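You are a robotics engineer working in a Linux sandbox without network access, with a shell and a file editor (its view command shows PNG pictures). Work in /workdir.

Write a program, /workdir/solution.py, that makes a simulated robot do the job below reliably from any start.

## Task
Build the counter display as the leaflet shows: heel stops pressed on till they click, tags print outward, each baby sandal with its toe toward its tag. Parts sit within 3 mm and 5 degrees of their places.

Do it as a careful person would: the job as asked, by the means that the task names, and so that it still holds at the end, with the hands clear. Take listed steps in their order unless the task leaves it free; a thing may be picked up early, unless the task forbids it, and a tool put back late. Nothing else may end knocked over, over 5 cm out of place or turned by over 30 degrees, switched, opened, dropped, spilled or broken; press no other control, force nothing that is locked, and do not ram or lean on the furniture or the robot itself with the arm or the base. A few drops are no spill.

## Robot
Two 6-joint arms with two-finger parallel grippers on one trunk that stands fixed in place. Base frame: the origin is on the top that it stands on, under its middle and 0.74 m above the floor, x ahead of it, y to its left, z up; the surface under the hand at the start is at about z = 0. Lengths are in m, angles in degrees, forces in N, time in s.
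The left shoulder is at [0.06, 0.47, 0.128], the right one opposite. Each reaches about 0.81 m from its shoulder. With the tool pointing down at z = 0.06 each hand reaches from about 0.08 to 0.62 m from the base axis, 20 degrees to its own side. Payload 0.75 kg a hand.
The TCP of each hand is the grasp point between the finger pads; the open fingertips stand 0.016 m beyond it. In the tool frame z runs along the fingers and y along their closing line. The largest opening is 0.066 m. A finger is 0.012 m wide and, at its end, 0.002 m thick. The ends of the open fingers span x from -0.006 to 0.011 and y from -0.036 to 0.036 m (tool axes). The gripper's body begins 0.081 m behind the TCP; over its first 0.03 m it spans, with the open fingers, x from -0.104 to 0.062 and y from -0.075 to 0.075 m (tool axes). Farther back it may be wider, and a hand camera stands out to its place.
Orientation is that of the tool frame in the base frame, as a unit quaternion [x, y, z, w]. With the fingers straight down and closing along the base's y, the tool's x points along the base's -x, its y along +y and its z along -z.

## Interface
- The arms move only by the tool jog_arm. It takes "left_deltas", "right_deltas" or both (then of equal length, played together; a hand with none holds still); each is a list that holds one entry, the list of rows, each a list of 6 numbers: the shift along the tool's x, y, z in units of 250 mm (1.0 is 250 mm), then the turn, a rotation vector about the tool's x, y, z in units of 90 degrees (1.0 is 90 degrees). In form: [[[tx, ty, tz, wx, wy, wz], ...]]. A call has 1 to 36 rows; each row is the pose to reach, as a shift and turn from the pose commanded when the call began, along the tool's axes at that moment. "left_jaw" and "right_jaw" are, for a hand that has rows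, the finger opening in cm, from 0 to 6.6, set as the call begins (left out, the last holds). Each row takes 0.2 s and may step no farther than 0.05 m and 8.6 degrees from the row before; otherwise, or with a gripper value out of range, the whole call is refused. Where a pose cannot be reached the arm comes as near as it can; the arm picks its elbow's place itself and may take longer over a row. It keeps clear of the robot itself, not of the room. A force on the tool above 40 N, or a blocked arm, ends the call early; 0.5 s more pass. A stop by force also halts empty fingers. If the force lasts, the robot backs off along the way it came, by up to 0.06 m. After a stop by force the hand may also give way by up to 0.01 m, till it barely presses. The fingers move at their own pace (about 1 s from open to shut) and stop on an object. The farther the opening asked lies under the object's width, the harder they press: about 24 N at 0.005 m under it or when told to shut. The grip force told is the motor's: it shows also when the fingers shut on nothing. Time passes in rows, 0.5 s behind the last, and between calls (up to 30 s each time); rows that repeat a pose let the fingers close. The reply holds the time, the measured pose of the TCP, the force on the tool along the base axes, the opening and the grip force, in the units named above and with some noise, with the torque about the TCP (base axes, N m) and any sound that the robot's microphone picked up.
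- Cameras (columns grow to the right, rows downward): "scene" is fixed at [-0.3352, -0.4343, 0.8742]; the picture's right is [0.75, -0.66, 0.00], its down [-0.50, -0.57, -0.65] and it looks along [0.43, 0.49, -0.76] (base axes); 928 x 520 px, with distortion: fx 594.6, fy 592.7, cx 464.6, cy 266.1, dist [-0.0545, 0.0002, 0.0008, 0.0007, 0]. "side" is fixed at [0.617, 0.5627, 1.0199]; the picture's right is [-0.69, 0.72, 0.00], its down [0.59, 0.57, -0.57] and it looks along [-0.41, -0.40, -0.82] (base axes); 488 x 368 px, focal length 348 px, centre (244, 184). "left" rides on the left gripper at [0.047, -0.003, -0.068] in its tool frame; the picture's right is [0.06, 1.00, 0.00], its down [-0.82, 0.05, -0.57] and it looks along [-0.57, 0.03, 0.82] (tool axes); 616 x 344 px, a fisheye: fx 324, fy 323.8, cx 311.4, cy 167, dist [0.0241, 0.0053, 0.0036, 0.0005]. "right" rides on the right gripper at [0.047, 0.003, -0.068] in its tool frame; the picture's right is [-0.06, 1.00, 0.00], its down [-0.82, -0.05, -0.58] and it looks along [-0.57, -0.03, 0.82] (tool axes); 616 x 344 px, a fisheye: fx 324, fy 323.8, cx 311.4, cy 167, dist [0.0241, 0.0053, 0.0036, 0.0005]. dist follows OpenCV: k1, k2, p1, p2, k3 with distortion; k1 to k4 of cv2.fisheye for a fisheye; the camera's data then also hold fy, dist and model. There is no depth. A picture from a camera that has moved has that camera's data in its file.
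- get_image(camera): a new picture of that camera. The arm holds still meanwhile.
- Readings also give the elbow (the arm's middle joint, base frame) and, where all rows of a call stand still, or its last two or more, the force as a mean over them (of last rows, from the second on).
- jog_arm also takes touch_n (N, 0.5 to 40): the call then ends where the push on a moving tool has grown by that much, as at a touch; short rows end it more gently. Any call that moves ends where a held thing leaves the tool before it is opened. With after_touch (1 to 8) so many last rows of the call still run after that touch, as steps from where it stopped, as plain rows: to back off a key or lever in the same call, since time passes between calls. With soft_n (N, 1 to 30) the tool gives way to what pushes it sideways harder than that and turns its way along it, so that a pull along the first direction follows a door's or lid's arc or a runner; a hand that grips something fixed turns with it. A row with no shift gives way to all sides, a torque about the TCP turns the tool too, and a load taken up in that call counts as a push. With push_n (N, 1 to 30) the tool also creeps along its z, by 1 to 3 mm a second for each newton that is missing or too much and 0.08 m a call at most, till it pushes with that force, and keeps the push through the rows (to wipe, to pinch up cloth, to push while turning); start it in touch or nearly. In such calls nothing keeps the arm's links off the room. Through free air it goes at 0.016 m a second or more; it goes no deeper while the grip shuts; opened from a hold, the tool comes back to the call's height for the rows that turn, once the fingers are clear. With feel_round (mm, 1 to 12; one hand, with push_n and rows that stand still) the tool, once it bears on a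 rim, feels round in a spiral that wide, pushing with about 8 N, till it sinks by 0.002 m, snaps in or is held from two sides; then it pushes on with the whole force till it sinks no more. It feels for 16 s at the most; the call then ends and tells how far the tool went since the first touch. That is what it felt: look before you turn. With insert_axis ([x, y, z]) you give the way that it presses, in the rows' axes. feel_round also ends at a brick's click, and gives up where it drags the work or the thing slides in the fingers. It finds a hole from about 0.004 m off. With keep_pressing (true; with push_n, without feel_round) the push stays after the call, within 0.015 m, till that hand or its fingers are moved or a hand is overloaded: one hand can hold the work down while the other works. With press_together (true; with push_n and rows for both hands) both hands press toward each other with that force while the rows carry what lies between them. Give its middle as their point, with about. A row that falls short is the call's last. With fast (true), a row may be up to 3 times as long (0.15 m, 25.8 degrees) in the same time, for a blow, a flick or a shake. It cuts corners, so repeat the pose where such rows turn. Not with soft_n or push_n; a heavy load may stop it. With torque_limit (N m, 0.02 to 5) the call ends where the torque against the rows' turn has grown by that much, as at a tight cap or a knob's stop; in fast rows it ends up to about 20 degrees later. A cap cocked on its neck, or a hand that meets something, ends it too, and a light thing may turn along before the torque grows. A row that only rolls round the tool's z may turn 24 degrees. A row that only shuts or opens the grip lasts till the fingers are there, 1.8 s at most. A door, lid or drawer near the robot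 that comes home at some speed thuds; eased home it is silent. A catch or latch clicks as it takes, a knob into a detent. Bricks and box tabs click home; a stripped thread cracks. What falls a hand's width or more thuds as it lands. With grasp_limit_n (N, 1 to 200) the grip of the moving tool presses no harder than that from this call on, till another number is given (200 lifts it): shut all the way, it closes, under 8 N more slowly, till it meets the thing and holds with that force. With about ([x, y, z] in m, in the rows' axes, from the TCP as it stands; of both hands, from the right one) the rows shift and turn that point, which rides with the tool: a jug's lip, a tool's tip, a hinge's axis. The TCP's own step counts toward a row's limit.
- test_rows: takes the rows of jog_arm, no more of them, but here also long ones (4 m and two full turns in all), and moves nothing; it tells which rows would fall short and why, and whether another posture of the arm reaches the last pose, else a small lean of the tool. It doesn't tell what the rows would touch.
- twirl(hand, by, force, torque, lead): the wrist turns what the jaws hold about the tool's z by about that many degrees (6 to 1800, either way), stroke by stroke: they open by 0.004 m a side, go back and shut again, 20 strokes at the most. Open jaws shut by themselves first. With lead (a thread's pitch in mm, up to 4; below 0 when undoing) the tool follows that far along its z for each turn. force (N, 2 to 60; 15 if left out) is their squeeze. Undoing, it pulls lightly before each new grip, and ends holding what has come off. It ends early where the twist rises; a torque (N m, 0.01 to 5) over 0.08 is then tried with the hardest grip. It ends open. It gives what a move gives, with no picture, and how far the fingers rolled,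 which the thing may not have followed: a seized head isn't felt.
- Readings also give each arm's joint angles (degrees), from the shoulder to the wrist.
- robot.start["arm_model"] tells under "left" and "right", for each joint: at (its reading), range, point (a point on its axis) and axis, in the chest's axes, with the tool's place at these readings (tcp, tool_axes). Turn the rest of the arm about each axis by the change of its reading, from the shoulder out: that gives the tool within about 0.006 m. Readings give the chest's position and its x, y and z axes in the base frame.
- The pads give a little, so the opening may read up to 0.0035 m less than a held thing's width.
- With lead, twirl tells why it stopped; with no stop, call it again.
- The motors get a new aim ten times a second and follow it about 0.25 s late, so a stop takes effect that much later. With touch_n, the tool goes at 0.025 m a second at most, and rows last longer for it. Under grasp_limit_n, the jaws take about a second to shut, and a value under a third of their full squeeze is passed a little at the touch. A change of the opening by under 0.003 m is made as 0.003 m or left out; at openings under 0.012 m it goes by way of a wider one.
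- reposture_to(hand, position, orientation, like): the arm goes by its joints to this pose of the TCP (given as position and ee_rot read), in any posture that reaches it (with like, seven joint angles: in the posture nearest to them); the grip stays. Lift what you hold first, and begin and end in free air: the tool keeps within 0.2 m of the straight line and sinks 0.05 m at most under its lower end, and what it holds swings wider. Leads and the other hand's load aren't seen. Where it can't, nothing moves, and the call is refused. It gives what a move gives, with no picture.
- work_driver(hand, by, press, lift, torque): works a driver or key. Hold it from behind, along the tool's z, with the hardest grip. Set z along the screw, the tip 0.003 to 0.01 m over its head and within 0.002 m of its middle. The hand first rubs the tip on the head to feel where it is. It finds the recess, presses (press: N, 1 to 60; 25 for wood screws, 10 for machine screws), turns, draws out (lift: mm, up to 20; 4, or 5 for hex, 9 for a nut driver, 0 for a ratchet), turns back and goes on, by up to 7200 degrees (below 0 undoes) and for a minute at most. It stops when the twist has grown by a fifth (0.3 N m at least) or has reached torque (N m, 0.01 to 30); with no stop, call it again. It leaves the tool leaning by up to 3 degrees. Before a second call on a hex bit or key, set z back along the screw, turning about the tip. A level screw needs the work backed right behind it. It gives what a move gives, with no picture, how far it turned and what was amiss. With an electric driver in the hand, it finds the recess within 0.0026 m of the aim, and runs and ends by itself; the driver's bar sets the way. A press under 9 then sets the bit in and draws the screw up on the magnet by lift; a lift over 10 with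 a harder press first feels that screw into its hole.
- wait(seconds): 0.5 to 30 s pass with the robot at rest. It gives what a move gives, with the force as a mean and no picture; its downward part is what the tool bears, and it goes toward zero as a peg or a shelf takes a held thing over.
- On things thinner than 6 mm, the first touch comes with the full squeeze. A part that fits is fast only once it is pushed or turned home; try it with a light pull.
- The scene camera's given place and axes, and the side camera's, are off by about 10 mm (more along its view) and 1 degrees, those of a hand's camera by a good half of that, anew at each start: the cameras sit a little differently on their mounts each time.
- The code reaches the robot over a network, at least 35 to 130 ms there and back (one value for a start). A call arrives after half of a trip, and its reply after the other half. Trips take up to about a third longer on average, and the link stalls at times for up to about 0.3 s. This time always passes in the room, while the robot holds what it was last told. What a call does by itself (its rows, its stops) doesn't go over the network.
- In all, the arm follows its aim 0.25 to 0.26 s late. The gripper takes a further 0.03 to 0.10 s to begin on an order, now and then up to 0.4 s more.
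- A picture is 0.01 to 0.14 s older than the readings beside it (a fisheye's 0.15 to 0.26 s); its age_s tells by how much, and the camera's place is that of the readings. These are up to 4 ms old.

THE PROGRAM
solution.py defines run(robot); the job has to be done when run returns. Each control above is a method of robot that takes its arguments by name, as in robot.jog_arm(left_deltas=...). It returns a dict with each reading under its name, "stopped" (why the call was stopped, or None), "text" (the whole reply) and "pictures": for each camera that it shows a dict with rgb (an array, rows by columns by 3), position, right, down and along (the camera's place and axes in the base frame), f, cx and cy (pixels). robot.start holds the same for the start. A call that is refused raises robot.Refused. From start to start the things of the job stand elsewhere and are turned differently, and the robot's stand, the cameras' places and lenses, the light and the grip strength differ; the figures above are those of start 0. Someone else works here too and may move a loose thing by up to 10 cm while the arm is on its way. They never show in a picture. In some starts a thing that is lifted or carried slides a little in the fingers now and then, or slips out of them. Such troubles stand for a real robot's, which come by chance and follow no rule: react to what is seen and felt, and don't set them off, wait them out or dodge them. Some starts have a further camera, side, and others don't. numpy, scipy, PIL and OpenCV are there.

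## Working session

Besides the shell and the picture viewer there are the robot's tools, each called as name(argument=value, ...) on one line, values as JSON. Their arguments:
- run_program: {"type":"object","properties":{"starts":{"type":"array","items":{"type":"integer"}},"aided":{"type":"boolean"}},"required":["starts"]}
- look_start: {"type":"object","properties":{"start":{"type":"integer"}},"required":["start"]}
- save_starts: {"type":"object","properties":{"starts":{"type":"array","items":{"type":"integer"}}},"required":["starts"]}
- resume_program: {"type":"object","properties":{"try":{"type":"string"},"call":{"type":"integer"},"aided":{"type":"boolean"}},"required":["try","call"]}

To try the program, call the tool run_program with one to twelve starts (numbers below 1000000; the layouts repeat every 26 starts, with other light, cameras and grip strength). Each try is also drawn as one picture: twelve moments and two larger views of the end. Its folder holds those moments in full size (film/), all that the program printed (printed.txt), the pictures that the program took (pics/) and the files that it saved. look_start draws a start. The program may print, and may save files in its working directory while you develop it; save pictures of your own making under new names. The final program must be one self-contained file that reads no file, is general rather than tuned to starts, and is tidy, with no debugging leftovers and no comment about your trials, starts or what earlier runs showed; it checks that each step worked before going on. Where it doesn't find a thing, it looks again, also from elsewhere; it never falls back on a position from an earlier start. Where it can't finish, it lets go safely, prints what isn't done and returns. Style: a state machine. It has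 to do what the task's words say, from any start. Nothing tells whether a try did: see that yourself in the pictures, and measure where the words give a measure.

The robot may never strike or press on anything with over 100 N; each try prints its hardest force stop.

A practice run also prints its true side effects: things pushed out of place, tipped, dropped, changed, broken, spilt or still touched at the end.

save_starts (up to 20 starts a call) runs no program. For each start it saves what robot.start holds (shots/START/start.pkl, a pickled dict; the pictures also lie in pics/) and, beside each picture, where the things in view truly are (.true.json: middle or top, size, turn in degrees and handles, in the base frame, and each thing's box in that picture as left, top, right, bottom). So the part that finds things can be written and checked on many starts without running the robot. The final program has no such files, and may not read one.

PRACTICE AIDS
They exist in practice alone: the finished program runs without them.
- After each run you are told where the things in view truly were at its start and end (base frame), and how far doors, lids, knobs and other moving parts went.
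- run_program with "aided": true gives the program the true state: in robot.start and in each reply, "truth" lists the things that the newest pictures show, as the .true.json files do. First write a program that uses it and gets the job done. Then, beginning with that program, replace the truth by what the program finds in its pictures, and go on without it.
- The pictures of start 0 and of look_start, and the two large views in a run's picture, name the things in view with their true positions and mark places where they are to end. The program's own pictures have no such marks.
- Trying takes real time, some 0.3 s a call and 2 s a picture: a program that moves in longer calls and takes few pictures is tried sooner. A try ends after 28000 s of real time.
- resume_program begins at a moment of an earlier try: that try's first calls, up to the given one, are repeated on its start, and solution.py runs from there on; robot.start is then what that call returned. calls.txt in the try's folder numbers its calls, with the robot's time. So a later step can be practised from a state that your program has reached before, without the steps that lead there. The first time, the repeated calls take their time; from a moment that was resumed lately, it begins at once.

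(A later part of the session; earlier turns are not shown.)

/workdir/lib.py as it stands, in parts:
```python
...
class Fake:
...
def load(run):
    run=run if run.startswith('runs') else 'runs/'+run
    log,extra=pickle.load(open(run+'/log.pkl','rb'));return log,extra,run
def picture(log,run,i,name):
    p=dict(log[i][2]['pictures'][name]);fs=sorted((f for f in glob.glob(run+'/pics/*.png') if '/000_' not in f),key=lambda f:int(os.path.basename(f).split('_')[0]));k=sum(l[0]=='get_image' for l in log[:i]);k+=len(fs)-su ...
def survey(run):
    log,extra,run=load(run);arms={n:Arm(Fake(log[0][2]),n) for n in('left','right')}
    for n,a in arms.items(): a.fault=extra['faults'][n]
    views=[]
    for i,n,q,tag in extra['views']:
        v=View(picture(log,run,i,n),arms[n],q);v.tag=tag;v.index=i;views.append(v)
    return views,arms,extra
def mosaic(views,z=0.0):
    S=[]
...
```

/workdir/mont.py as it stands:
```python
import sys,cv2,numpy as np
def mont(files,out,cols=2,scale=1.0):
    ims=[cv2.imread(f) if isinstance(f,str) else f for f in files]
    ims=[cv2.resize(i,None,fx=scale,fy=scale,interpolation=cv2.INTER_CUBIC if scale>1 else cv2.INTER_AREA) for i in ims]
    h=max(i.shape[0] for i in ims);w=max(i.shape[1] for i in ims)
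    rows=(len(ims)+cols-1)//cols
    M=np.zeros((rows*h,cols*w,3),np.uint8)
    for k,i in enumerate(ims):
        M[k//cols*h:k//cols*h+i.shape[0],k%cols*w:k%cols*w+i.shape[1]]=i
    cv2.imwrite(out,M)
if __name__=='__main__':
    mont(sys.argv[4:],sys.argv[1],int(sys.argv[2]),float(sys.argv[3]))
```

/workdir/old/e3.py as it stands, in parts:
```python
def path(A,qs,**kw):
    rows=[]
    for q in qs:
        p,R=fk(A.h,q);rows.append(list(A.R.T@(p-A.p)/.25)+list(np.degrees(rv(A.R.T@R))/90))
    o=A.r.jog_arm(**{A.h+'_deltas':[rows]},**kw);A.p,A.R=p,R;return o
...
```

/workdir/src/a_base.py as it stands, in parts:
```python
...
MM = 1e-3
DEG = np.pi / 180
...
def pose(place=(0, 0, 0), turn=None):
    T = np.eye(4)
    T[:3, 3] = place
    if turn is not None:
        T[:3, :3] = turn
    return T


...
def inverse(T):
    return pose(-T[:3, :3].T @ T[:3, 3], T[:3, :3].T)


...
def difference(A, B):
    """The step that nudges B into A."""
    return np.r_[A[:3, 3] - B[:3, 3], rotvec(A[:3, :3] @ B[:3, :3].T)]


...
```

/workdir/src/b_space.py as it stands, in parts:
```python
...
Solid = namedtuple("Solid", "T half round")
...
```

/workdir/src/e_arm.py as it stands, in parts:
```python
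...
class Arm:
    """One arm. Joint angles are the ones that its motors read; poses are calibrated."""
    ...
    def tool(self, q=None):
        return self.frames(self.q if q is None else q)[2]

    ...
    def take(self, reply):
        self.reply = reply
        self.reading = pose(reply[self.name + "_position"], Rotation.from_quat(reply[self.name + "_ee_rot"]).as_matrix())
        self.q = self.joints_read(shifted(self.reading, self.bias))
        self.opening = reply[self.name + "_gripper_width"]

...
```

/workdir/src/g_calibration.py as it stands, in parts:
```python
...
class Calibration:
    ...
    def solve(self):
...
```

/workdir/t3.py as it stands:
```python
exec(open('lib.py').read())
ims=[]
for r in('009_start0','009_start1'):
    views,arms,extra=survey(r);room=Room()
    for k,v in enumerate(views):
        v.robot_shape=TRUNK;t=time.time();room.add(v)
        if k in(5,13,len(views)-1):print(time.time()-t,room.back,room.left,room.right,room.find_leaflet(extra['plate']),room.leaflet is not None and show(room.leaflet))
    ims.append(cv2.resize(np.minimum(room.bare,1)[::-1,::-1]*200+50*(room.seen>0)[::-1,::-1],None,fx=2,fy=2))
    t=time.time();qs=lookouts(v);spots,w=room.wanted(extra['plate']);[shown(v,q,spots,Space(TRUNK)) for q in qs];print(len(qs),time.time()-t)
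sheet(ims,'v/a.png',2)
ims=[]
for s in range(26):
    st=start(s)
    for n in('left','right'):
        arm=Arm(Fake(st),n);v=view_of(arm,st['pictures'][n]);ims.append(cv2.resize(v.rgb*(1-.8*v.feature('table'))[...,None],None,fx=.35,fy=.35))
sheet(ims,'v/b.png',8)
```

View /workdir/v/a.png

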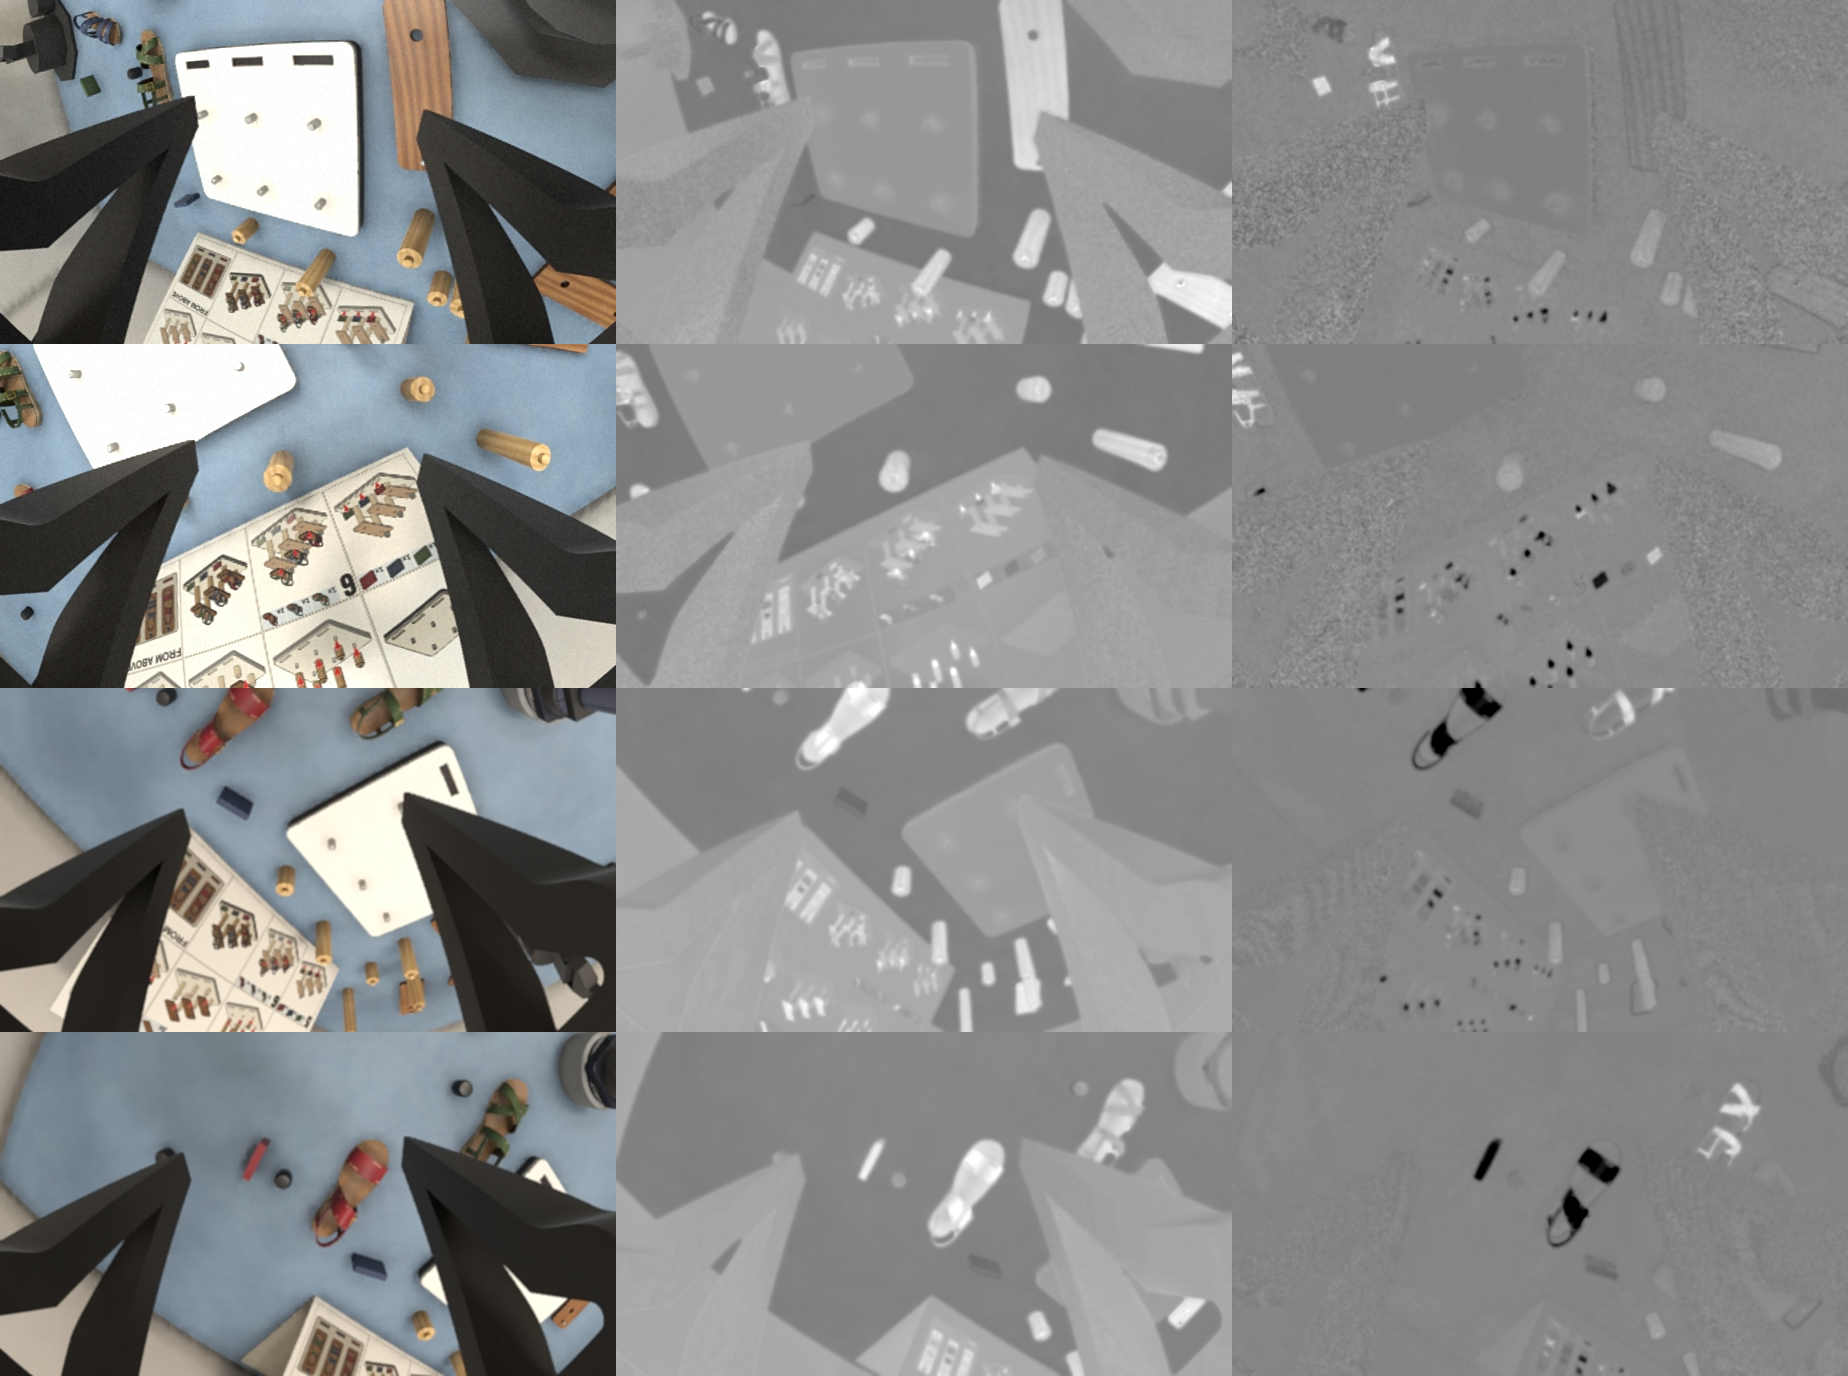

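View /workdir/v/b.png

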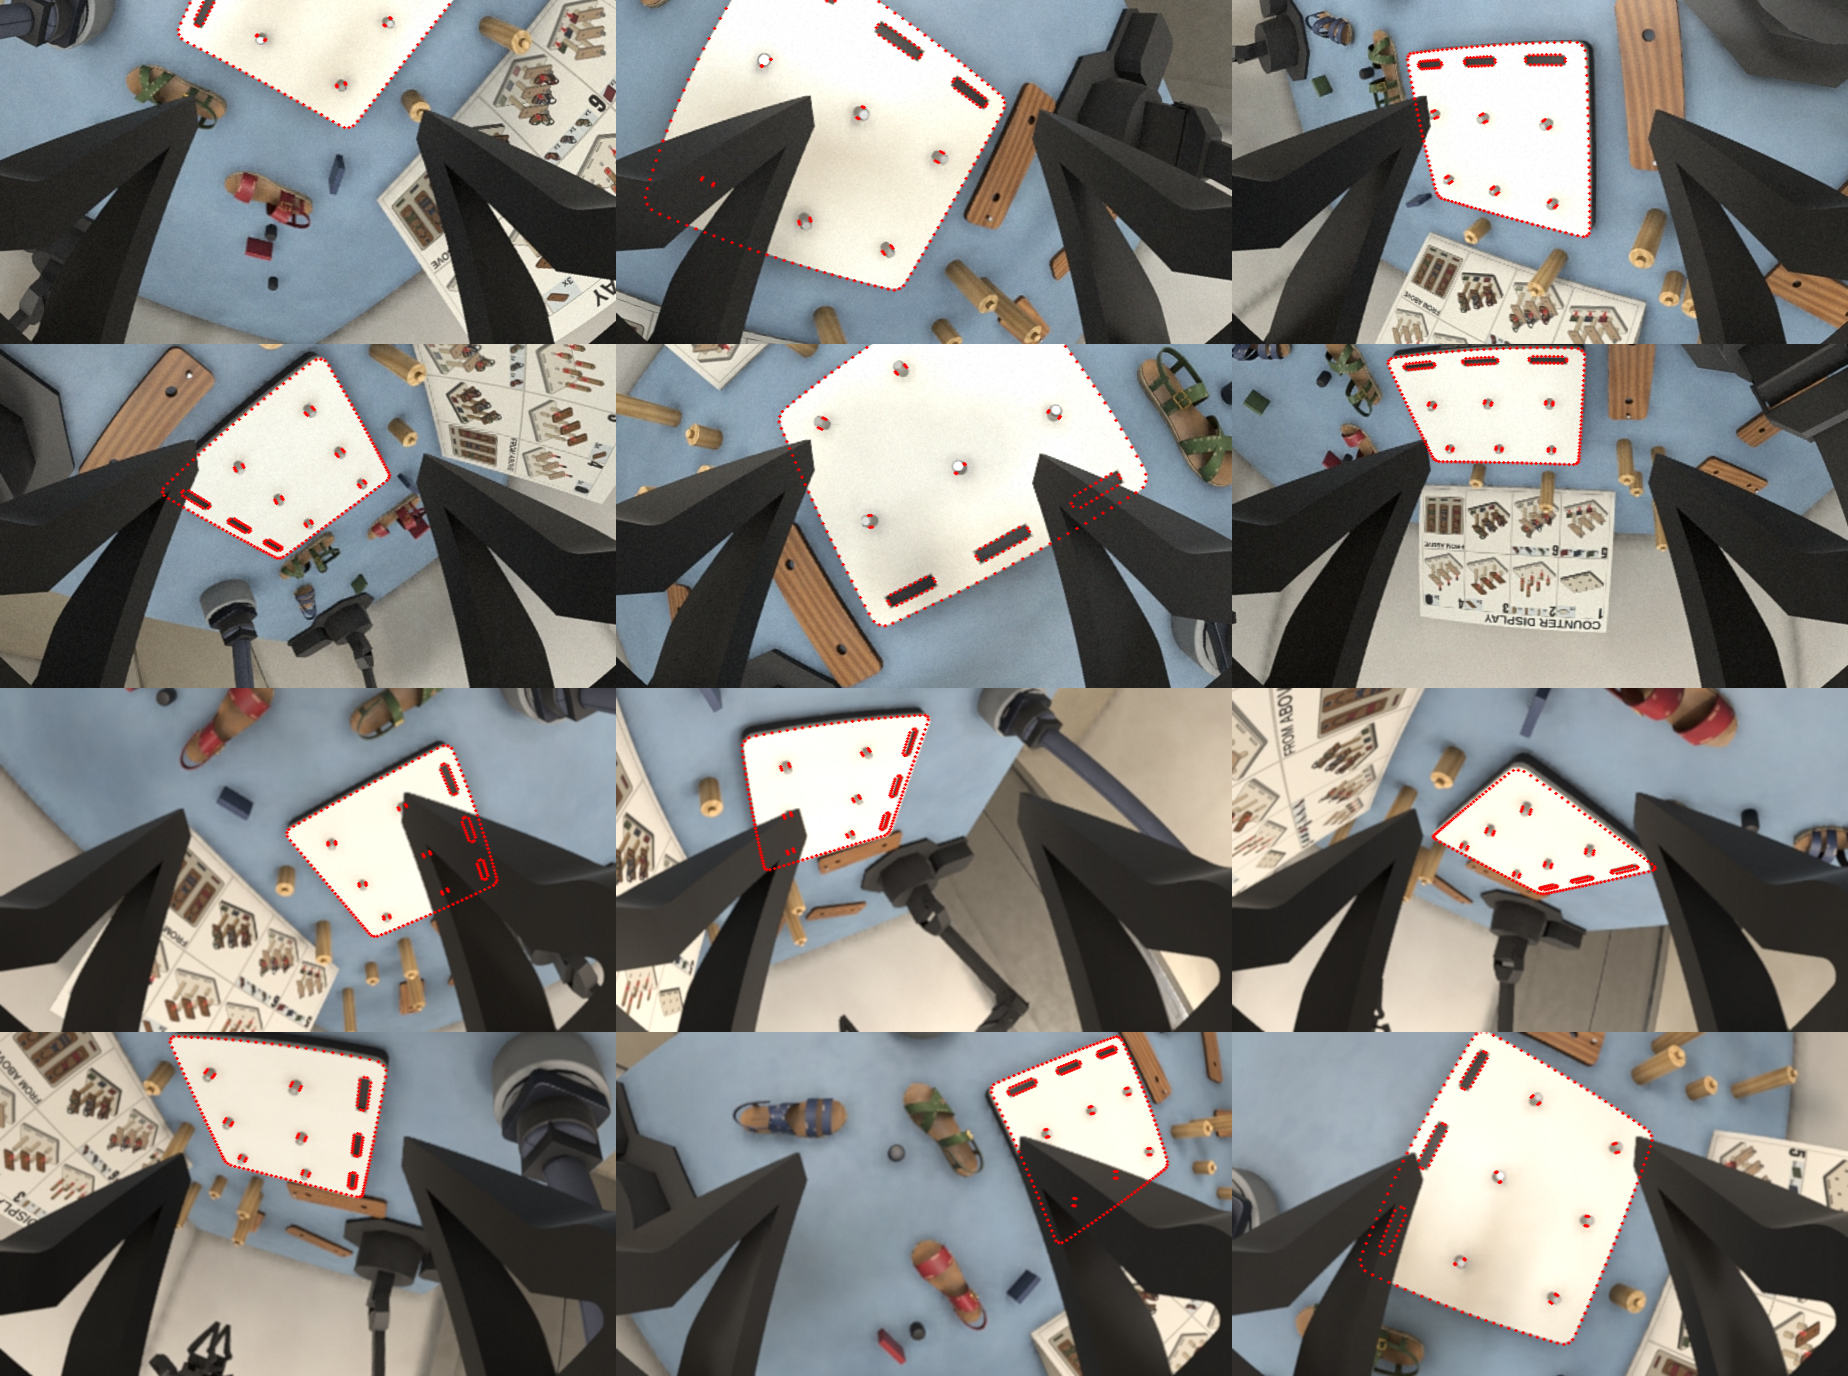

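```bash
cd /workdir && python3 - <<'E'
s=open('lib.py').read()
s=s.replace("log,extra=pickle.load(open(run+'/log.pkl','rb'));return log,extra,run","log,extra=pickle.load(open(run+'/log.pkl','rb'))\n    for n in('left','right'):\n        if n in log[0][2]['pictures'] and os.path.exists(f'{run}/pics/000_{n}.png'): log[0][2]['pictures'][n]['rgb']=np.array(Image.open(f'{run}/pics/000_{n}.png').convert('RGB'))\n    return log,extra,run")
s=s.replace("v.tag=tag;v.index=i;views.append(v)","v.tag=tag;v.index=i\n        if 'shapes' in extra: v.robot_shape=[Solid(*x) for x in extra['shapes'][len(views)]]\n        views.append(v)")
s+="for _f in glob.glob('/workdir/v/[abc].png'): os.remove(_f)\n"
open('lib.py','w').write(s)
E
python3 t3.py
```

```text
0.04435086250305176 0.7360000000000008 0.6640000000000013 -0.6279999999999999 0.7175802 (632.0 100.0 0.0 | 0.00 0.00 0.00)
0.04676032066345215 0.7360000000000008 0.7960000000000014 -0.6279999999999999 0.7528403 (632.0 96.0 0.0 | 0.00 0.00 0.00)
0.046971797943115234 0.7400000000000008 0.7960000000000014 -0.6319999999999999 0.82420504 (632.0 100.0 0.0 | 0.00 0.00 0.00)
132 0.393552303314209
0.03652334213256836 0.6880000000000007 0.7960000000000014 -0.5799999999999998 0.66703707 (584.0 152.0 0.0 | 0.00 0.00 0.00)
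0.037551164627075195 0.6880000000000007 0.7960000000000014 -0.5799999999999998 0.74277675 (584.0 152.0 0.0 | 0.00 0.00 0.00)
0.03752779960632324 0.6960000000000007 0.7960000000000014 -0.5799999999999998 0.82746625 (584.0 152.0 0.0 | 0.00 0.00 0.00)
132 0.38427734375
```

View /workdir/v/a.png

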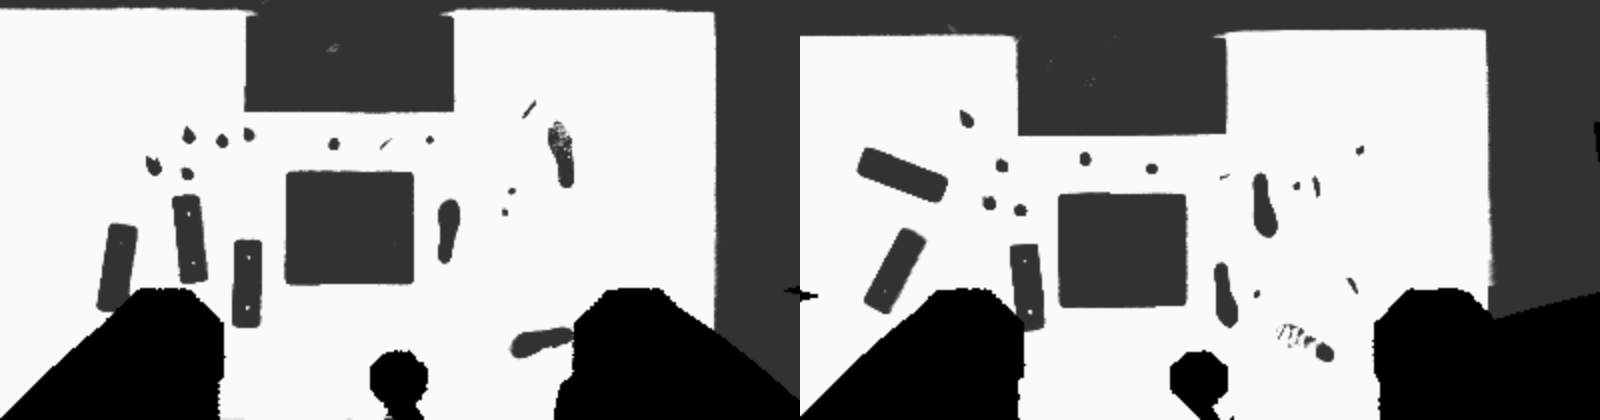

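View /workdir/v/b.png

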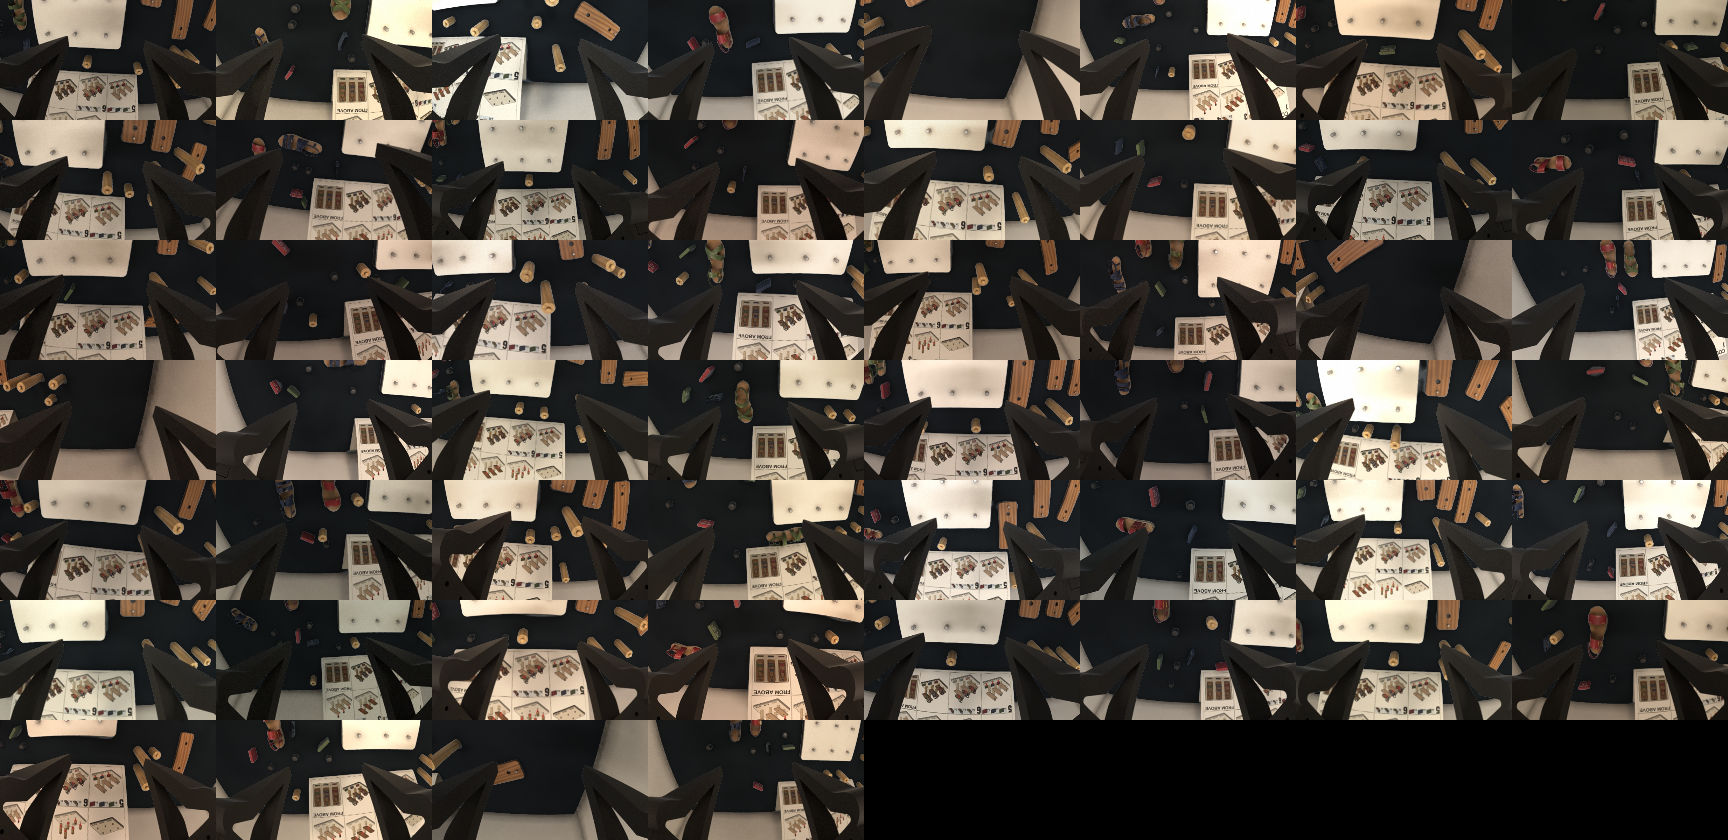

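run_program(starts=[2,4,9,12,14,21])

```text
start 2: the program ran to its end; ended at 238 s after 192 calls; force stops 0; side effects: none; picture: runs/010_start2/film.png
truly, at the start (base frame, m): short post middle [0.444, 0.07, 0.024], turned 90.0 degrees; short post middle [0.59, -0.378, 0.024], turned -117.0 degrees; display shelf middle [0.271, 0.091, 0.009], turned -94.0 degrees; article tag middle [0.148, -0.587, 0.017], turned 91.0 degrees; baby sandal middle [0.237, -0.389, 0.028], turned -84.0 degrees; medium post middle [0.512, 0.333, 0.042], turned -100.0 degrees; medium post middle [0.461, -0.102, 0.042], turned 65.0 degrees; display shelf middle [0.285, 0.181, 0.009], turned -96.0 degrees; article tag middle [0.594, -0.451, 0.017], turned -24.0 degrees; baby sandal middle [0.353, -0.481, 0.024], turned 2.0 degrees; tall post middle [0.414, 0.156, 0.059], turned -91.0 degrees; tall post middle [0.432, 0.211, 0.059], turned -81.0 degrees; display shelf middle [0.311, 0.312, 0.009], turned -67.0 degrees; article tag middle [0.421, -0.582, 0.017], turned -110.0 degrees; baby sandal middle [0.179, -0.312, 0.027], turned -88.0 degrees; heel stop middle [0.34, -0.359, 0.011], turned -139.0 degrees
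truly, at the end (base frame, m): short post middle [0.444, 0.07, 0.024], turned 90.0 degrees; short post middle [0.59, -0.378, 0.024], turned -117.0 degrees; display shelf middle [0.271, 0.091, 0.009], turned -94.0 degrees; article tag middle [0.148, -0.587, 0.017], turned 91.0 degrees; baby sandal middle [0.237, -0.389, 0.028], turned -84.0 degrees; medium post middle [0.512, 0.333, 0.042], turned -100.0 degrees; medium post middle [0.461, -0.102, 0.042], turned 65.0 degrees; display shelf middle [0.285, 0.181, 0.009], turned -96.0 degrees; article tag middle [0.594, -0.451, 0.017], turned -24.0 degrees; baby sandal middle [0.353, -0.481, 0.024], turned 2.0 degrees; tall post middle [0.414, 0.156, 0.059], turned -91.0 degrees; tall post middle [0.432, 0.211, 0.059], turned -81.0 degrees; display shelf middle [0.311, 0.312, 0.009], turned -67.0 degrees; article tag middle [0.421, -0.582, 0.017], turned -110.0 degrees; baby sandal middle [0.179, -0.312, 0.027], turned -88.0 degrees; heel stop middle [0.34, -0.359, 0.011], turned -139.0 degrees
no fingers
plate (306.8 -101.6 0.4 | 0.04 -0.09 -0.41) walls 0.756 0.632 -0.800 leaflet 0.84 (620.0 -92.0 0.0 | 0.00 0.00 0.00)
n 33 retakes 60 chi [ 4  6 32  2  7 20  7  2  0  2  7  5  7] cpu 16

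start 4: the program ran to its end; ended at 235 s after 190 calls; force stops 0; side effects: none; picture: runs/010_start4/film.png
truly, at the start (base frame, m): short post middle [0.524, 0.302, 0.024], turned -10.0 degrees; short post middle [0.489, 0.214, 0.024], turned 162.0 degrees; display shelf middle [0.258, 0.204, 0.009], turned -91.0 degrees; article tag middle [0.605, -0.277, 0.017], turned -97.0 degrees; baby sandal middle [0.45, -0.411, 0.028], turned -108.0 degrees; medium post middle [0.451, 0.146, 0.042], turned -99.0 degrees; medium post middle [0.233, 0.419, 0.042], turned 34.0 degrees; display shelf middle [0.271, 0.283, 0.009], turned -89.0 degrees; article tag middle [0.481, -0.136, 0.017], turned 3.0 degrees; baby sandal middle [0.408, -0.253, 0.024], turned -12.0 degrees; tall post middle [0.353, 0.346, 0.059], turned -73.0 degrees; tall post middle [0.406, 0.281, 0.059], turned -109.0 degrees; display shelf middle [0.4, 0.423, 0.009], turned -93.0 degrees; article tag middle [0.657, -0.251, 0.017], turned 14.0 degrees; baby sandal middle [0.244, -0.229, 0.027], turned -74.0 degrees; heel stop middle [0.485, -0.272, 0.011], turned -58.0 degrees
truly, at the end (base frame, m): short post middle [0.524, 0.302, 0.024], turned -10.0 degrees; short post middle [0.489, 0.214, 0.024], turned 162.0 degrees; display shelf middle [0.258, 0.204, 0.009], turned -91.0 degrees; article tag middle [0.605, -0.277, 0.017], turned -97.0 degrees; baby sandal middle [0.45, -0.411, 0.028], turned -108.0 degrees; medium post middle [0.451, 0.146, 0.042], turned -99.0 degrees; medium post middle [0.233, 0.419, 0.042], turned 34.0 degrees; display shelf middle [0.271, 0.283, 0.009], turned -89.0 degrees; article tag middle [0.481, -0.136, 0.017], turned 3.0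 degrees; baby sandal middle [0.408, -0.253, 0.024], turned -12.0 degrees; tall post middle [0.353, 0.346, 0.059], turned -73.0 degrees; tall post middle [0.406, 0.281, 0.059], turned -109.0 degrees; display shelf middle [0.4, 0.423, 0.009], turned -93.0 degrees; article tag middle [0.657, -0.251, 0.017], turned 14.0 degrees; baby sandal middle [0.244, -0.229, 0.027], turned -74.0 degrees; heel stop middle [0.485, -0.272, 0.011], turned -58.0 degrees
no fingers
plate (304.8 -2.7 0.2 | 0.04 -0.01 0.06) walls 0.748 0.724 -0.740 leaflet 0.70 (636.0 -8.0 0.0 | 0.00 0.00 0.00)
n 33 retakes 59 chi [ 3  2  1  2  3  2  7  5  6 17 28 12 25  2  7] cpu 16

start 9: the program ran to its end; ended at 208 s after 190 calls; force stops 0; side effects: none; picture: runs/010_start9/film.png
truly, at the start (base frame, m): short post middle [0.396, 0.413, 0.024], turned -160.0 degrees; short post middle [0.415, -0.355, 0.024], turned -147.0 degrees; display shelf middle [0.065, 0.126, 0.009], turned -68.0 degrees; article tag middle [0.351, -0.483, 0.017], turned -136.0 degrees; baby sandal middle [0.216, -0.327, 0.028], turned -91.0 degrees; medium post middle [0.374, 0.344, 0.042], turned -173.0 degrees; medium post middle [0.41, 0.169, 0.042], turned -153.0 degrees; display shelf middle [0.296, 0.255, 0.009], turned -75.0 degrees; article tag middle [0.461, -0.103, 0.017], turned 119.0 degrees; baby sandal middle [0.228, -0.453, 0.024], turned 59.0 degrees; tall post middle [0.46, 0.213, 0.059], turned -73.0 degrees; tall post middle [0.459, 0.323, 0.059], turned -95.0 degrees; display shelf middle [0.219, 0.439, 0.009], turned 13.0 degrees; article tag middle [0.337, -0.301, 0.017], turned -68.0 degrees; baby sandal middle [0.383, -0.228, 0.027], turned -100.0 degrees; heel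 stop middle [0.462, -0.009, 0.011], turned -22.0 degrees
truly, at the end (base frame, m): short post middle [0.396, 0.413, 0.024], turned -160.0 degrees; short post middle [0.415, -0.355, 0.024], turned -147.0 degrees; display shelf middle [0.065, 0.126, 0.009], turned -68.0 degrees; article tag middle [0.351, -0.483, 0.017], turned -136.0 degrees; baby sandal middle [0.216, -0.327, 0.028], turned -91.0 degrees; medium post middle [0.374, 0.344, 0.042], turned -173.0 degrees; medium post middle [0.41, 0.169, 0.042], turned -153.0 degrees; display shelf middle [0.296, 0.255, 0.009], turned -75.0 degrees; article tag middle [0.461, -0.103, 0.017], turned 119.0 degrees; baby sandal middle [0.228, -0.453, 0.024], turned 59.0 degrees; tall post middle [0.46, 0.213, 0.059], turned -73.0 degrees; tall post middle [0.459, 0.323, 0.059], turned -95.0 degrees; display shelf middle [0.219, 0.439, 0.009], turned 13.0 degrees; article tag middle [0.337, -0.301, 0.017], turned -68.0 degrees; baby sandal middle [0.383, -0.228, 0.027], turned -100.0 degrees; heel stop middle [0.462, -0.009, 0.011], turned -22.0 degrees
plate (301.1 0.7 0.1 | 0.05 0.03 0.55) walls 0.736 0.728 -0.732 leaflet 0.68 (604.0 16.0 0.0 | 0.00 0.00 -4.00)
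n 33 retakes 60 chi [ 3  2  5  0  3  2  1  4  7 16 11  6  8] cpu 16

start 12: the program ran to its end; ended at 212 s after 179 calls; force stops 0; side effects: none; picture: runs/010_start12/film.png
truly, at the start (base frame, m): short post middle [0.49, 0.302, 0.024], turned -12.0 degrees; short post middle [0.475, -0.045, 0.024], turned -101.0 degrees; display shelf middle [0.334, 0.101, 0.009], turned -94.0 degrees; article tag middle [0.391, -0.593, 0.017], turned -160.0 degrees; baby sandal middle [0.205, -0.618, 0.028], turned 86.0 degrees; medium post middle [0.426, 0.342, 0.042], turned 9.0 degrees; medium post middle [0.29, 0.285, 0.042], turned 134.0 degrees; display shelf middle [0.223, 0.191, 0.009], turned -90.0 degrees; article tag middle [0.22, -0.401, 0.017], turned 44.0 degrees; baby sandal middle [0.315, -0.356, 0.024], turned 1.0 degrees; tall post middle [0.409, 0.217, 0.059], turned -112.0 degrees; tall post middle [0.416, 0.265, 0.059], turned -112.0 degrees; display shelf middle [0.152, 0.309, 0.009], turned 99.0 degrees; article tag middle [0.414, -0.529, 0.017], turned 43.0 degrees; baby sandal middle [0.2, -0.337, 0.027], turned -92.0 degrees; heel stop middle [0.417, -0.329, 0.011], turned -108.0 degrees
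truly, at the end (base frame, m): short post middle [0.49, 0.302, 0.024], turned -12.0 degrees; short post middle [0.475, -0.045, 0.024], turned -101.0 degrees; display shelf middle [0.334, 0.101, 0.009], turned -94.0 degrees; article tag middle [0.391, -0.593, 0.017], turned -160.0 degrees; baby sandal middle [0.205, -0.618, 0.028], turned 86.0 degrees; medium post middle [0.426, 0.342, 0.042], turned 9.0 degrees; medium post middle [0.29, 0.285, 0.042], turned 134.0 degrees; display shelf middle [0.223, 0.191, 0.009], turned -90.0 degrees; article tag middle [0.22, -0.401, 0.017], turned 44.0 degrees; baby sandal middle [0.315, -0.356, 0.024], turned 1.0 degrees; tall post middle [0.409, 0.217, 0.059], turned -112.0 degrees; tall post middle [0.416, 0.265, 0.059], turned -112.0 degrees; display shelf middle [0.152, 0.309, 0.009], turned 99.0 degrees; article tag middle [0.414, -0.529, 0.017], turned 43.0 degrees; baby sandal middle [0.2, -0.337, 0.027], turned -92.0 degrees; heel stop middle [0.417, -0.329, 0.011], turned -108.0 degrees
plate (298.9 -99.9 0.0 | 0.00 0.01 -0.09) walls 0.748 0.640 -0.800 leaflet 0.72 (640.0 -88.0 0.0 | 0.00 0.00 2.00)
n 33 retakes 54 chi [ 3 10  4  2  2  6  6  2  2  4  6  5  7  2  3] cpu 16

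start 14: the program ran to its end; ended at 234 s after 196 calls; force stops 0; side effects: none; picture: runs/010_start14/film.png
truly, at the start (base frame, m): short post middle [0.482, 0.161, 0.024], turned 166.0 degrees; short post middle [0.492, -0.012, 0.024], turned 140.0 degrees; display shelf middle [0.345, 0.28, 0.009], turned -89.0 degrees; article tag middle [0.36, -0.115, 0.017], turned -15.0 degrees; baby sandal middle [0.265, -0.19, 0.028], turned -86.0 degrees; medium post middle [0.476, 0.276, 0.042], turned 167.0 degrees; medium post middle [0.509, 0.361, 0.042], turned 57.0 degrees; display shelf middle [0.268, 0.389, 0.009], turned -85.0 degrees; article tag middle [0.11, -0.266, 0.017], turned 85.0 degrees; baby sandal middle [0.311, -0.348, 0.024], turned 68.0 degrees; tall post middle [0.429, 0.344, 0.059], turned -74.0 degrees; tall post middle [0.401, 0.396, 0.059], turned -126.0 degrees; display shelf middle [0.277, 0.484, 0.009], turned -83.0 degrees; article tag middle [0.46, -0.126, 0.017], turned 14.0 degrees; baby sandal middle [0.246, -0.121, 0.027], turned -91.0 degrees; heel stop middle [0.429, -0.181, 0.011], turned -71.0 degrees
truly, at the end (base frame, m): short post middle [0.482, 0.161, 0.024], turned 166.0 degrees; short post middle [0.492, -0.012, 0.024], turned 140.0 degrees; display shelf middle [0.345, 0.28, 0.009], turned -89.0 degrees; article tag middle [0.36, -0.115, 0.017], turned -15.0 degrees; baby sandal middle [0.265, -0.19, 0.028], turned -86.0 degrees; medium post middle [0.476, 0.276, 0.042], turned 167.0 degrees; medium post middle [0.509, 0.361, 0.042], turned 57.0 degrees; display shelf middle [0.268, 0.389, 0.009], turned -85.0 degrees; article tag middle [0.11, -0.266, 0.017], turned 85.0 degrees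; baby sandal middle [0.311, -0.348, 0.024], turned 68.0 degrees; tall post middle [0.429, 0.344, 0.059], turned -74.0 degrees; tall post middle [0.401, 0.396, 0.059], turned -126.0 degrees; display shelf middle [0.277, 0.484, 0.009], turned -83.0 degrees; article tag middle [0.46, -0.126, 0.017], turned 14.0 degrees; baby sandal middle [0.246, -0.121, 0.027], turned -91.0 degrees; heel stop middle [0.429, -0.181, 0.011], turned -71.0 degrees
plate (302.8 97.9 0.1 | 0.07 0.00 -0.56) walls 0.748 0.796 -0.632 leaflet 0.81 (636.0 100.0 0.0 | 0.00 0.00 0.00)
n 33 retakes 63 chi [ 5 16  8  6  2 11  1  2  0  7  6  7  4 29 27  7] cpu 16

start 21: the program ran to its end; ended at 214 s after 198 calls; force stops 0; side effects: none; picture: runs/010_start21/film.png
truly, at the start (base frame, m): short post middle [0.431, 0.028, 0.024], turned 37.0 degrees; short post middle [0.298, -0.296, 0.024], turned -95.0 degrees; display shelf middle [0.271, 0.195, 0.009], turned -94.0 degrees; article tag middle [0.34, -0.239, 0.017], turned -171.0 degrees; baby sandal middle [0.495, -0.425, 0.028], turned 162.0 degrees; medium post middle [0.443, 0.346, 0.042], turned 138.0 degrees; medium post middle [0.525, 0.328, 0.042], turned 136.0 degrees; display shelf middle [0.206, 0.306, 0.009], turned -89.0 degrees; article tag middle [0.317, -0.466, 0.017], turned 151.0 degrees; baby sandal middle [0.189, -0.331, 0.024], turned -104.0 degrees; tall post middle [0.336, 0.301, 0.059], turned -56.0 degrees; tall post middle [0.446, 0.234, 0.059], turned -124.0 degrees; display shelf middle [0.315, 0.483, 0.009], turned -126.0 degrees; article tag middle [0.425, -0.305, 0.017], turned -160.0 degrees; baby sandal middle [0.211, -0.212, 0.027], turned -66.0 degrees; heel stop middle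 [0.352, -0.341, 0.011], turned 135.0 degrees
truly, at the end (base frame, m): short post middle [0.431, 0.028, 0.024], turned 37.0 degrees; short post middle [0.298, -0.296, 0.024], turned -95.0 degrees; display shelf middle [0.271, 0.195, 0.009], turned -94.0 degrees; article tag middle [0.34, -0.239, 0.017], turned -171.0 degrees; baby sandal middle [0.495, -0.425, 0.028], turned 162.0 degrees; medium post middle [0.443, 0.346, 0.042], turned 138.0 degrees; medium post middle [0.525, 0.328, 0.042], turned 136.0 degrees; display shelf middle [0.206, 0.306, 0.009], turned -89.0 degrees; article tag middle [0.317, -0.466, 0.017], turned 151.0 degrees; baby sandal middle [0.189, -0.331, 0.024], turned -104.0 degrees; tall post middle [0.336, 0.301, 0.059], turned -56.0 degrees; tall post middle [0.446, 0.234, 0.059], turned -124.0 degrees; display shelf middle [0.315, 0.483, 0.009], turned -126.0 degrees; article tag middle [0.425, -0.305, 0.017], turned -160.0 degrees; baby sandal middle [0.211, -0.212, 0.027], turned -66.0 degrees; heel stop middle [0.352, -0.341, 0.011], turned 135.0 degrees
plate (255.1 2.8 -0.1 | 0.03 0.07 0.40) walls 0.700 0.740 -0.724 leaflet 0.74 (588.0 12.0 0.0 | 0.00 0.00 2.00)
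n 33 retakes 63 chi [ 3  7  8  5  7 33  9  9  4  3  9 11  6  8  5] cpu 16
```

```bash
cd /workdir && cat > t3.py <<'E'
exec(open('lib.py').read())
log,extra,run=load('010_start2');arms={n:Arm(Fake(log[0][2]),n) for n in('left','right')}
for i in range(2,30):
    n,k,r=log[i];a=arms['left']
    if n=='get_image':
        p=r['pictures']['left'];U,_,V=np.linalg.svd(np.c_[p["right"],p["down"],p["along"]]);q=a.chain.solve(pose(p["position"],U@V)@inverse(a.nominal_mount))
        print('  pic',q/DEG,np.array(p['position'])*1e3, p['right'] if i<5 else '')
    else: a.take(r);print('jog  ',a.q/DEG,r['left_joint angles'],r['left_ee_rot'],r['left_position'])
E
python3 t3.py
```

```text
jog   [ 62.32   2.01  74.39  -0.81 104.08   0.13] [62.3, 2.0, 0.0, 74.3, -0.8, 104.2, 0.1] [0.515, 0.857, 0.008, 0.0] [0.2296, 0.1525, 0.2966]
  pic [ 62.4    2.    74.32  -0.9  104.09   0.22] [204.3 191.5 365.3] [0.85 0.52 0.02]
jog   [ 62.32   2.05  74.28  -0.81 104.14   0.12] [62.3, 2.1, 0.0, 74.2, -0.8, 104.2, 0.1] [0.515, 0.857, 0.008, 0.0] [0.2297, 0.1524, 0.2969]
  pic [ 62.4    2.    74.27  -0.9  104.11   0.21] [204.3 191.5 365.5] 
jog   [ 62.33   2.09  74.21  -0.81 104.17   0.13] [62.3, 2.1, 0.0, 74.2, -0.8, 104.2, 0.1] [0.515, 0.857, 0.008, 0.0] [0.2297, 0.1522, 0.297]
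  pic [ 62.41   2.02  74.21  -0.89 104.13   0.22] [204.3 191.4 365.7] 
jog   [ 50.1   -3.79 103.62  26.39  71.61   1.08] [50.1, -3.8, 0.0, 103.6, 26.4, 71.7, 1.1] [0.352, 0.906, -0.231, -0.03] [0.2316, 0.1334, 0.2021]
  pic [ 50.25  -3.93 103.7   26.29  71.47   1.29] [208.6 189.1 259.1] 
jog   [ 50.1   -3.84 103.61  26.39  71.66   1.1 ] [50.1, -3.9, 0.0, 103.6, 26.4, 71.7, 1.1] [0.352, 0.906, -0.231, -0.03] [0.2315, 0.1336, 0.2024]
  pic [ 50.25  -3.98 103.74  26.27  71.48   1.3 ] [208.5 189.3 259.2] 
jog   [ 50.15  -3.86 103.61  26.24  71.69   1.24] [50.1, -3.9, 0.0, 103.7, 26.4, 71.7, 1.1] [0.352, 0.907, -0.23, -0.03] [0.2314, 0.1338, 0.2023]
  pic [ 50.25  -4.01 103.76  26.27  71.48   1.31] [208.4 189.4 259.2] 
jog   [ 99.33   1.13  83.52 -22.27  91.95  -8.11] [99.3, 1.1, 0.0, 83.5, -22.3, 92.0, -8.1] [0.783, 0.59, 0.114, 0.158] [0.0739, 0.0881, 0.2702]
  pic [ 99.38   1.08  83.59 -22.39  91.9   -8.  ] [ 59.5 141.7 331.6] 
jog   [ 99.33   1.15  83.46 -22.27  91.99  -8.13] [99.3, 1.1, 0.0, 83.5, -22.3, 92.0, -8.1] [0.783, 0.59, 0.114, 0.158] [0.0739, 0.088, 0.2704]
  pic [ 99.38   1.11  83.51 -22.39  91.92  -8.01] [ 59.5 141.5 331.8] 
jog   [ 99.32   1.2   83.37 -22.27  92.03  -8.15] [99.3, 1.1, 0.0, 83.4, -22.3, 92.0, -8.1] [0.783, 0.59, 0.114, 0.158] [0.0739, 0.0878, 0.2706]
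  pic [ 99.38   1.13  83.45 -22.4   91.93  -8.02] [ 59.5 141.4 332. ] 
jog   [  37.68    1.49   88.98   16.18   60.04 -149.25] [37.7, 1.5, 0.0, 89.0, 16.1, 60.0, -149.3] [0.958, -0.021, 0.132, 0.254] [0.3991, 0.1472, 0.2569]
  pic [  37.68    1.6    88.84   16.12   59.97 -149.24] [428.8 184.  325. ] 
jog   [  37.67    1.47   89.03   16.19   60.02 -149.26] [37.7, 1.5, 0.0, 89.0, 16.2, 60.0, -149.3] [0.958, -0.021, 0.132, 0.254] [0.399, 0.1473, 0.2568]
  pic [  37.69    1.59   88.87   16.13   59.95 -149.24] [428.7 184.  324.9] 
jog   [  37.68    1.42   89.08   16.19   60.01 -149.26] [37.7, 1.4, 0.0, 89.1, 16.2, 60.0, -149.3] [0.958, -0.021, 0.132, 0.254] [0.3988, 0.1474, 0.2568]
  pic [  37.69    1.56   88.92   16.13   59.93 -149.25] [428.6 184.1 324.8] 
jog   [  52.32   30.76   59.31   25.27   63.51 -160.61] [52.3, 30.8, 0.0, 59.3, 25.3, 63.5, -160.6] [0.925, -0.221, 0.056, 0.303] [0.3624, -0.0463, 0.1932]
  pic [  52.33   31.02   58.84   25.17   63.67 -160.49] [408.4 -22.9 258.2] 
jog   [72.54 38.3  43.17 -3.68 81.15  6.26] [72.5, 38.4, 0.0, 43.1, -3.7, 81.2, 6.3] [0.54, 0.827, -0.071, 0.137] [0.2488, -0.088, 0.1808]
jog   [ 89.64  44.2   30.88 -28.2   94.6  144.55] [89.6, 44.4, 0.0, 30.5, -28.1, 94.8, 144.4] [-0.482, 0.838, -0.187, 0.174] [0.1577, -0.1008, 0.2052]
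```

```bash
cd /workdir && cat > t3.py <<'E'
exec(open('lib.py').read())
U6=np.array([MM]*3+[DEG]*3)
def reg(D,Rs,label):
    out=[]
    for k in(0,3):
        A=np.vstack([np.c_[np.eye(3),R] for R in Rs]);b=(np.array(D)/U6)[:,k:k+3].ravel();x=np.linalg.lstsq(A,b,rcond=None)[0];out+=[x,round((A@x-b).std(),3)]
    print(label,*out)
for run in('010_start2','010_start4','010_start21'):
  log,extra,run=load(run);arms={n:Arm(Fake(log[0][2]),n) for n in('left','right')}
  for n,a in arms.items():
    D=[];D2=[];D3=[];Rs=[]
    for i in range(2,len(log)):
        if log[i][0]=='get_image' and n in log[i][2]['pictures'] and log[i-1][0]=='jog_arm':
            r=log[i-1][2];a.take(r);p=log[i][2]['pictures'][n];U,_,V=np.linalg.svd(np.c_[p["right"],p["down"],p["along"]]);T=pose(p["position"],U@V)@inverse(a.nominal_mount)
            J=a.chain.tool(np.delete(r[n+'_joint angles'],2)*DEG)
            D.append(difference(T,a.reading));D2.append(difference(a.reading,J));D3.append(difference(T,J));Rs.append(T[:3,:3])
    reg(D,Rs,n+' pic-read');reg(D2,Rs,n+' read-jnt');reg(D3,Rs,n+' pic-jnt ')
E
python3 t3.py
```

```text
left pic-read [ 0.04 -0.61 -0.15  0.62  0.04 -0.32] 0.159 [-0.03 -0.08  0.09 -0.01 -0.04  0.04] 0.043
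left read-jnt [ 0.01  0.05  0.13 -0.13 -0.08  0.12] 0.198 [ 0.01 -0.02  0.    0.01 -0.03 -0.03] 0.058
left pic-jnt  [ 0.05 -0.56 -0.03  0.49 -0.03 -0.2 ] 0.221 [-0.02 -0.1   0.09 -0.01 -0.07  0.01] 0.036
right pic-read [-0.21  0.1  -0.54  0.07  0.15 -0.52] 0.127 [-0.04 -0.09  0.05 -0.01 -0.02 -0.03] 0.04
right read-jnt [-0.01  0.    0.07 -0.03 -0.09  0.06] 0.202 [ 0.01 -0.01  0.02  0.02 -0.02  0.07] 0.056
right pic-jnt  [-0.22  0.1  -0.47  0.04  0.06 -0.46] 0.212 [-0.03 -0.1   0.06  0.01 -0.05  0.03] 0.045
left pic-read [ 0.56  0.08  0.02  0.23 -0.13 -0.46] 0.16 [-0.07 -0.06 -0.06  0.01 -0.01 -0.01] 0.047
left read-jnt [-0.09 -0.06 -0.15 -0.1   0.05 -0.14] 0.234 [-0.01  0.03  0.06 -0.   -0.05  0.01] 0.061
left pic-jnt  [ 0.46  0.02 -0.13  0.13 -0.09 -0.6 ] 0.251 [-0.07 -0.03  0.    0.   -0.06  0.  ] 0.044
right pic-read [-0.09 -0.37 -0.38  0.06  0.02 -0.44] 0.154 [-0.07 -0.04 -0.04 -0.01 -0.02 -0.05] 0.044
right read-jnt [ 0.03  0.07 -0.02 -0.02  0.04 -0.01] 0.184 [ 0.    0.01  0.04  0.02 -0.05  0.09] 0.057
right pic-jnt  [-0.06 -0.3  -0.4   0.04  0.06 -0.45] 0.203 [-0.06 -0.04  0.    0.01 -0.07  0.04] 0.035
left pic-read [-0.39 -0.06 -0.06  0.1   0.01 -0.53] 0.216 [ 0.12  0.03  0.1  -0.   -0.01  0.08] 0.049
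left read-jnt [ 0.07  0.03 -0.03 -0.02 -0.02  0.09] 0.193 [ 0.    0.01 -0.05  0.01 -0.07 -0.09] 0.059
left pic-jnt  [-0.32 -0.03 -0.09  0.08 -0.01 -0.44] 0.257 [ 0.12  0.04  0.05  0.   -0.07 -0.02] 0.04
right pic-read [-0.04  0.36 -0.4   0.1   0.07 -0.5 ] 0.16 [ 0.1   0.03  0.07 -0.01 -0.03 -0.02] 0.043
right read-jnt [-0.03  0.13 -0.11 -0.06 -0.11 -0.07] 0.236 [ 0.01  0.01 -0.02  0.   -0.04  0.05] 0.06
right pic-jnt  [-0.07  0.49 -0.52  0.04 -0.04 -0.57] 0.24 [ 0.11  0.04  0.04 -0.   -0.08  0.03] 0.045
```

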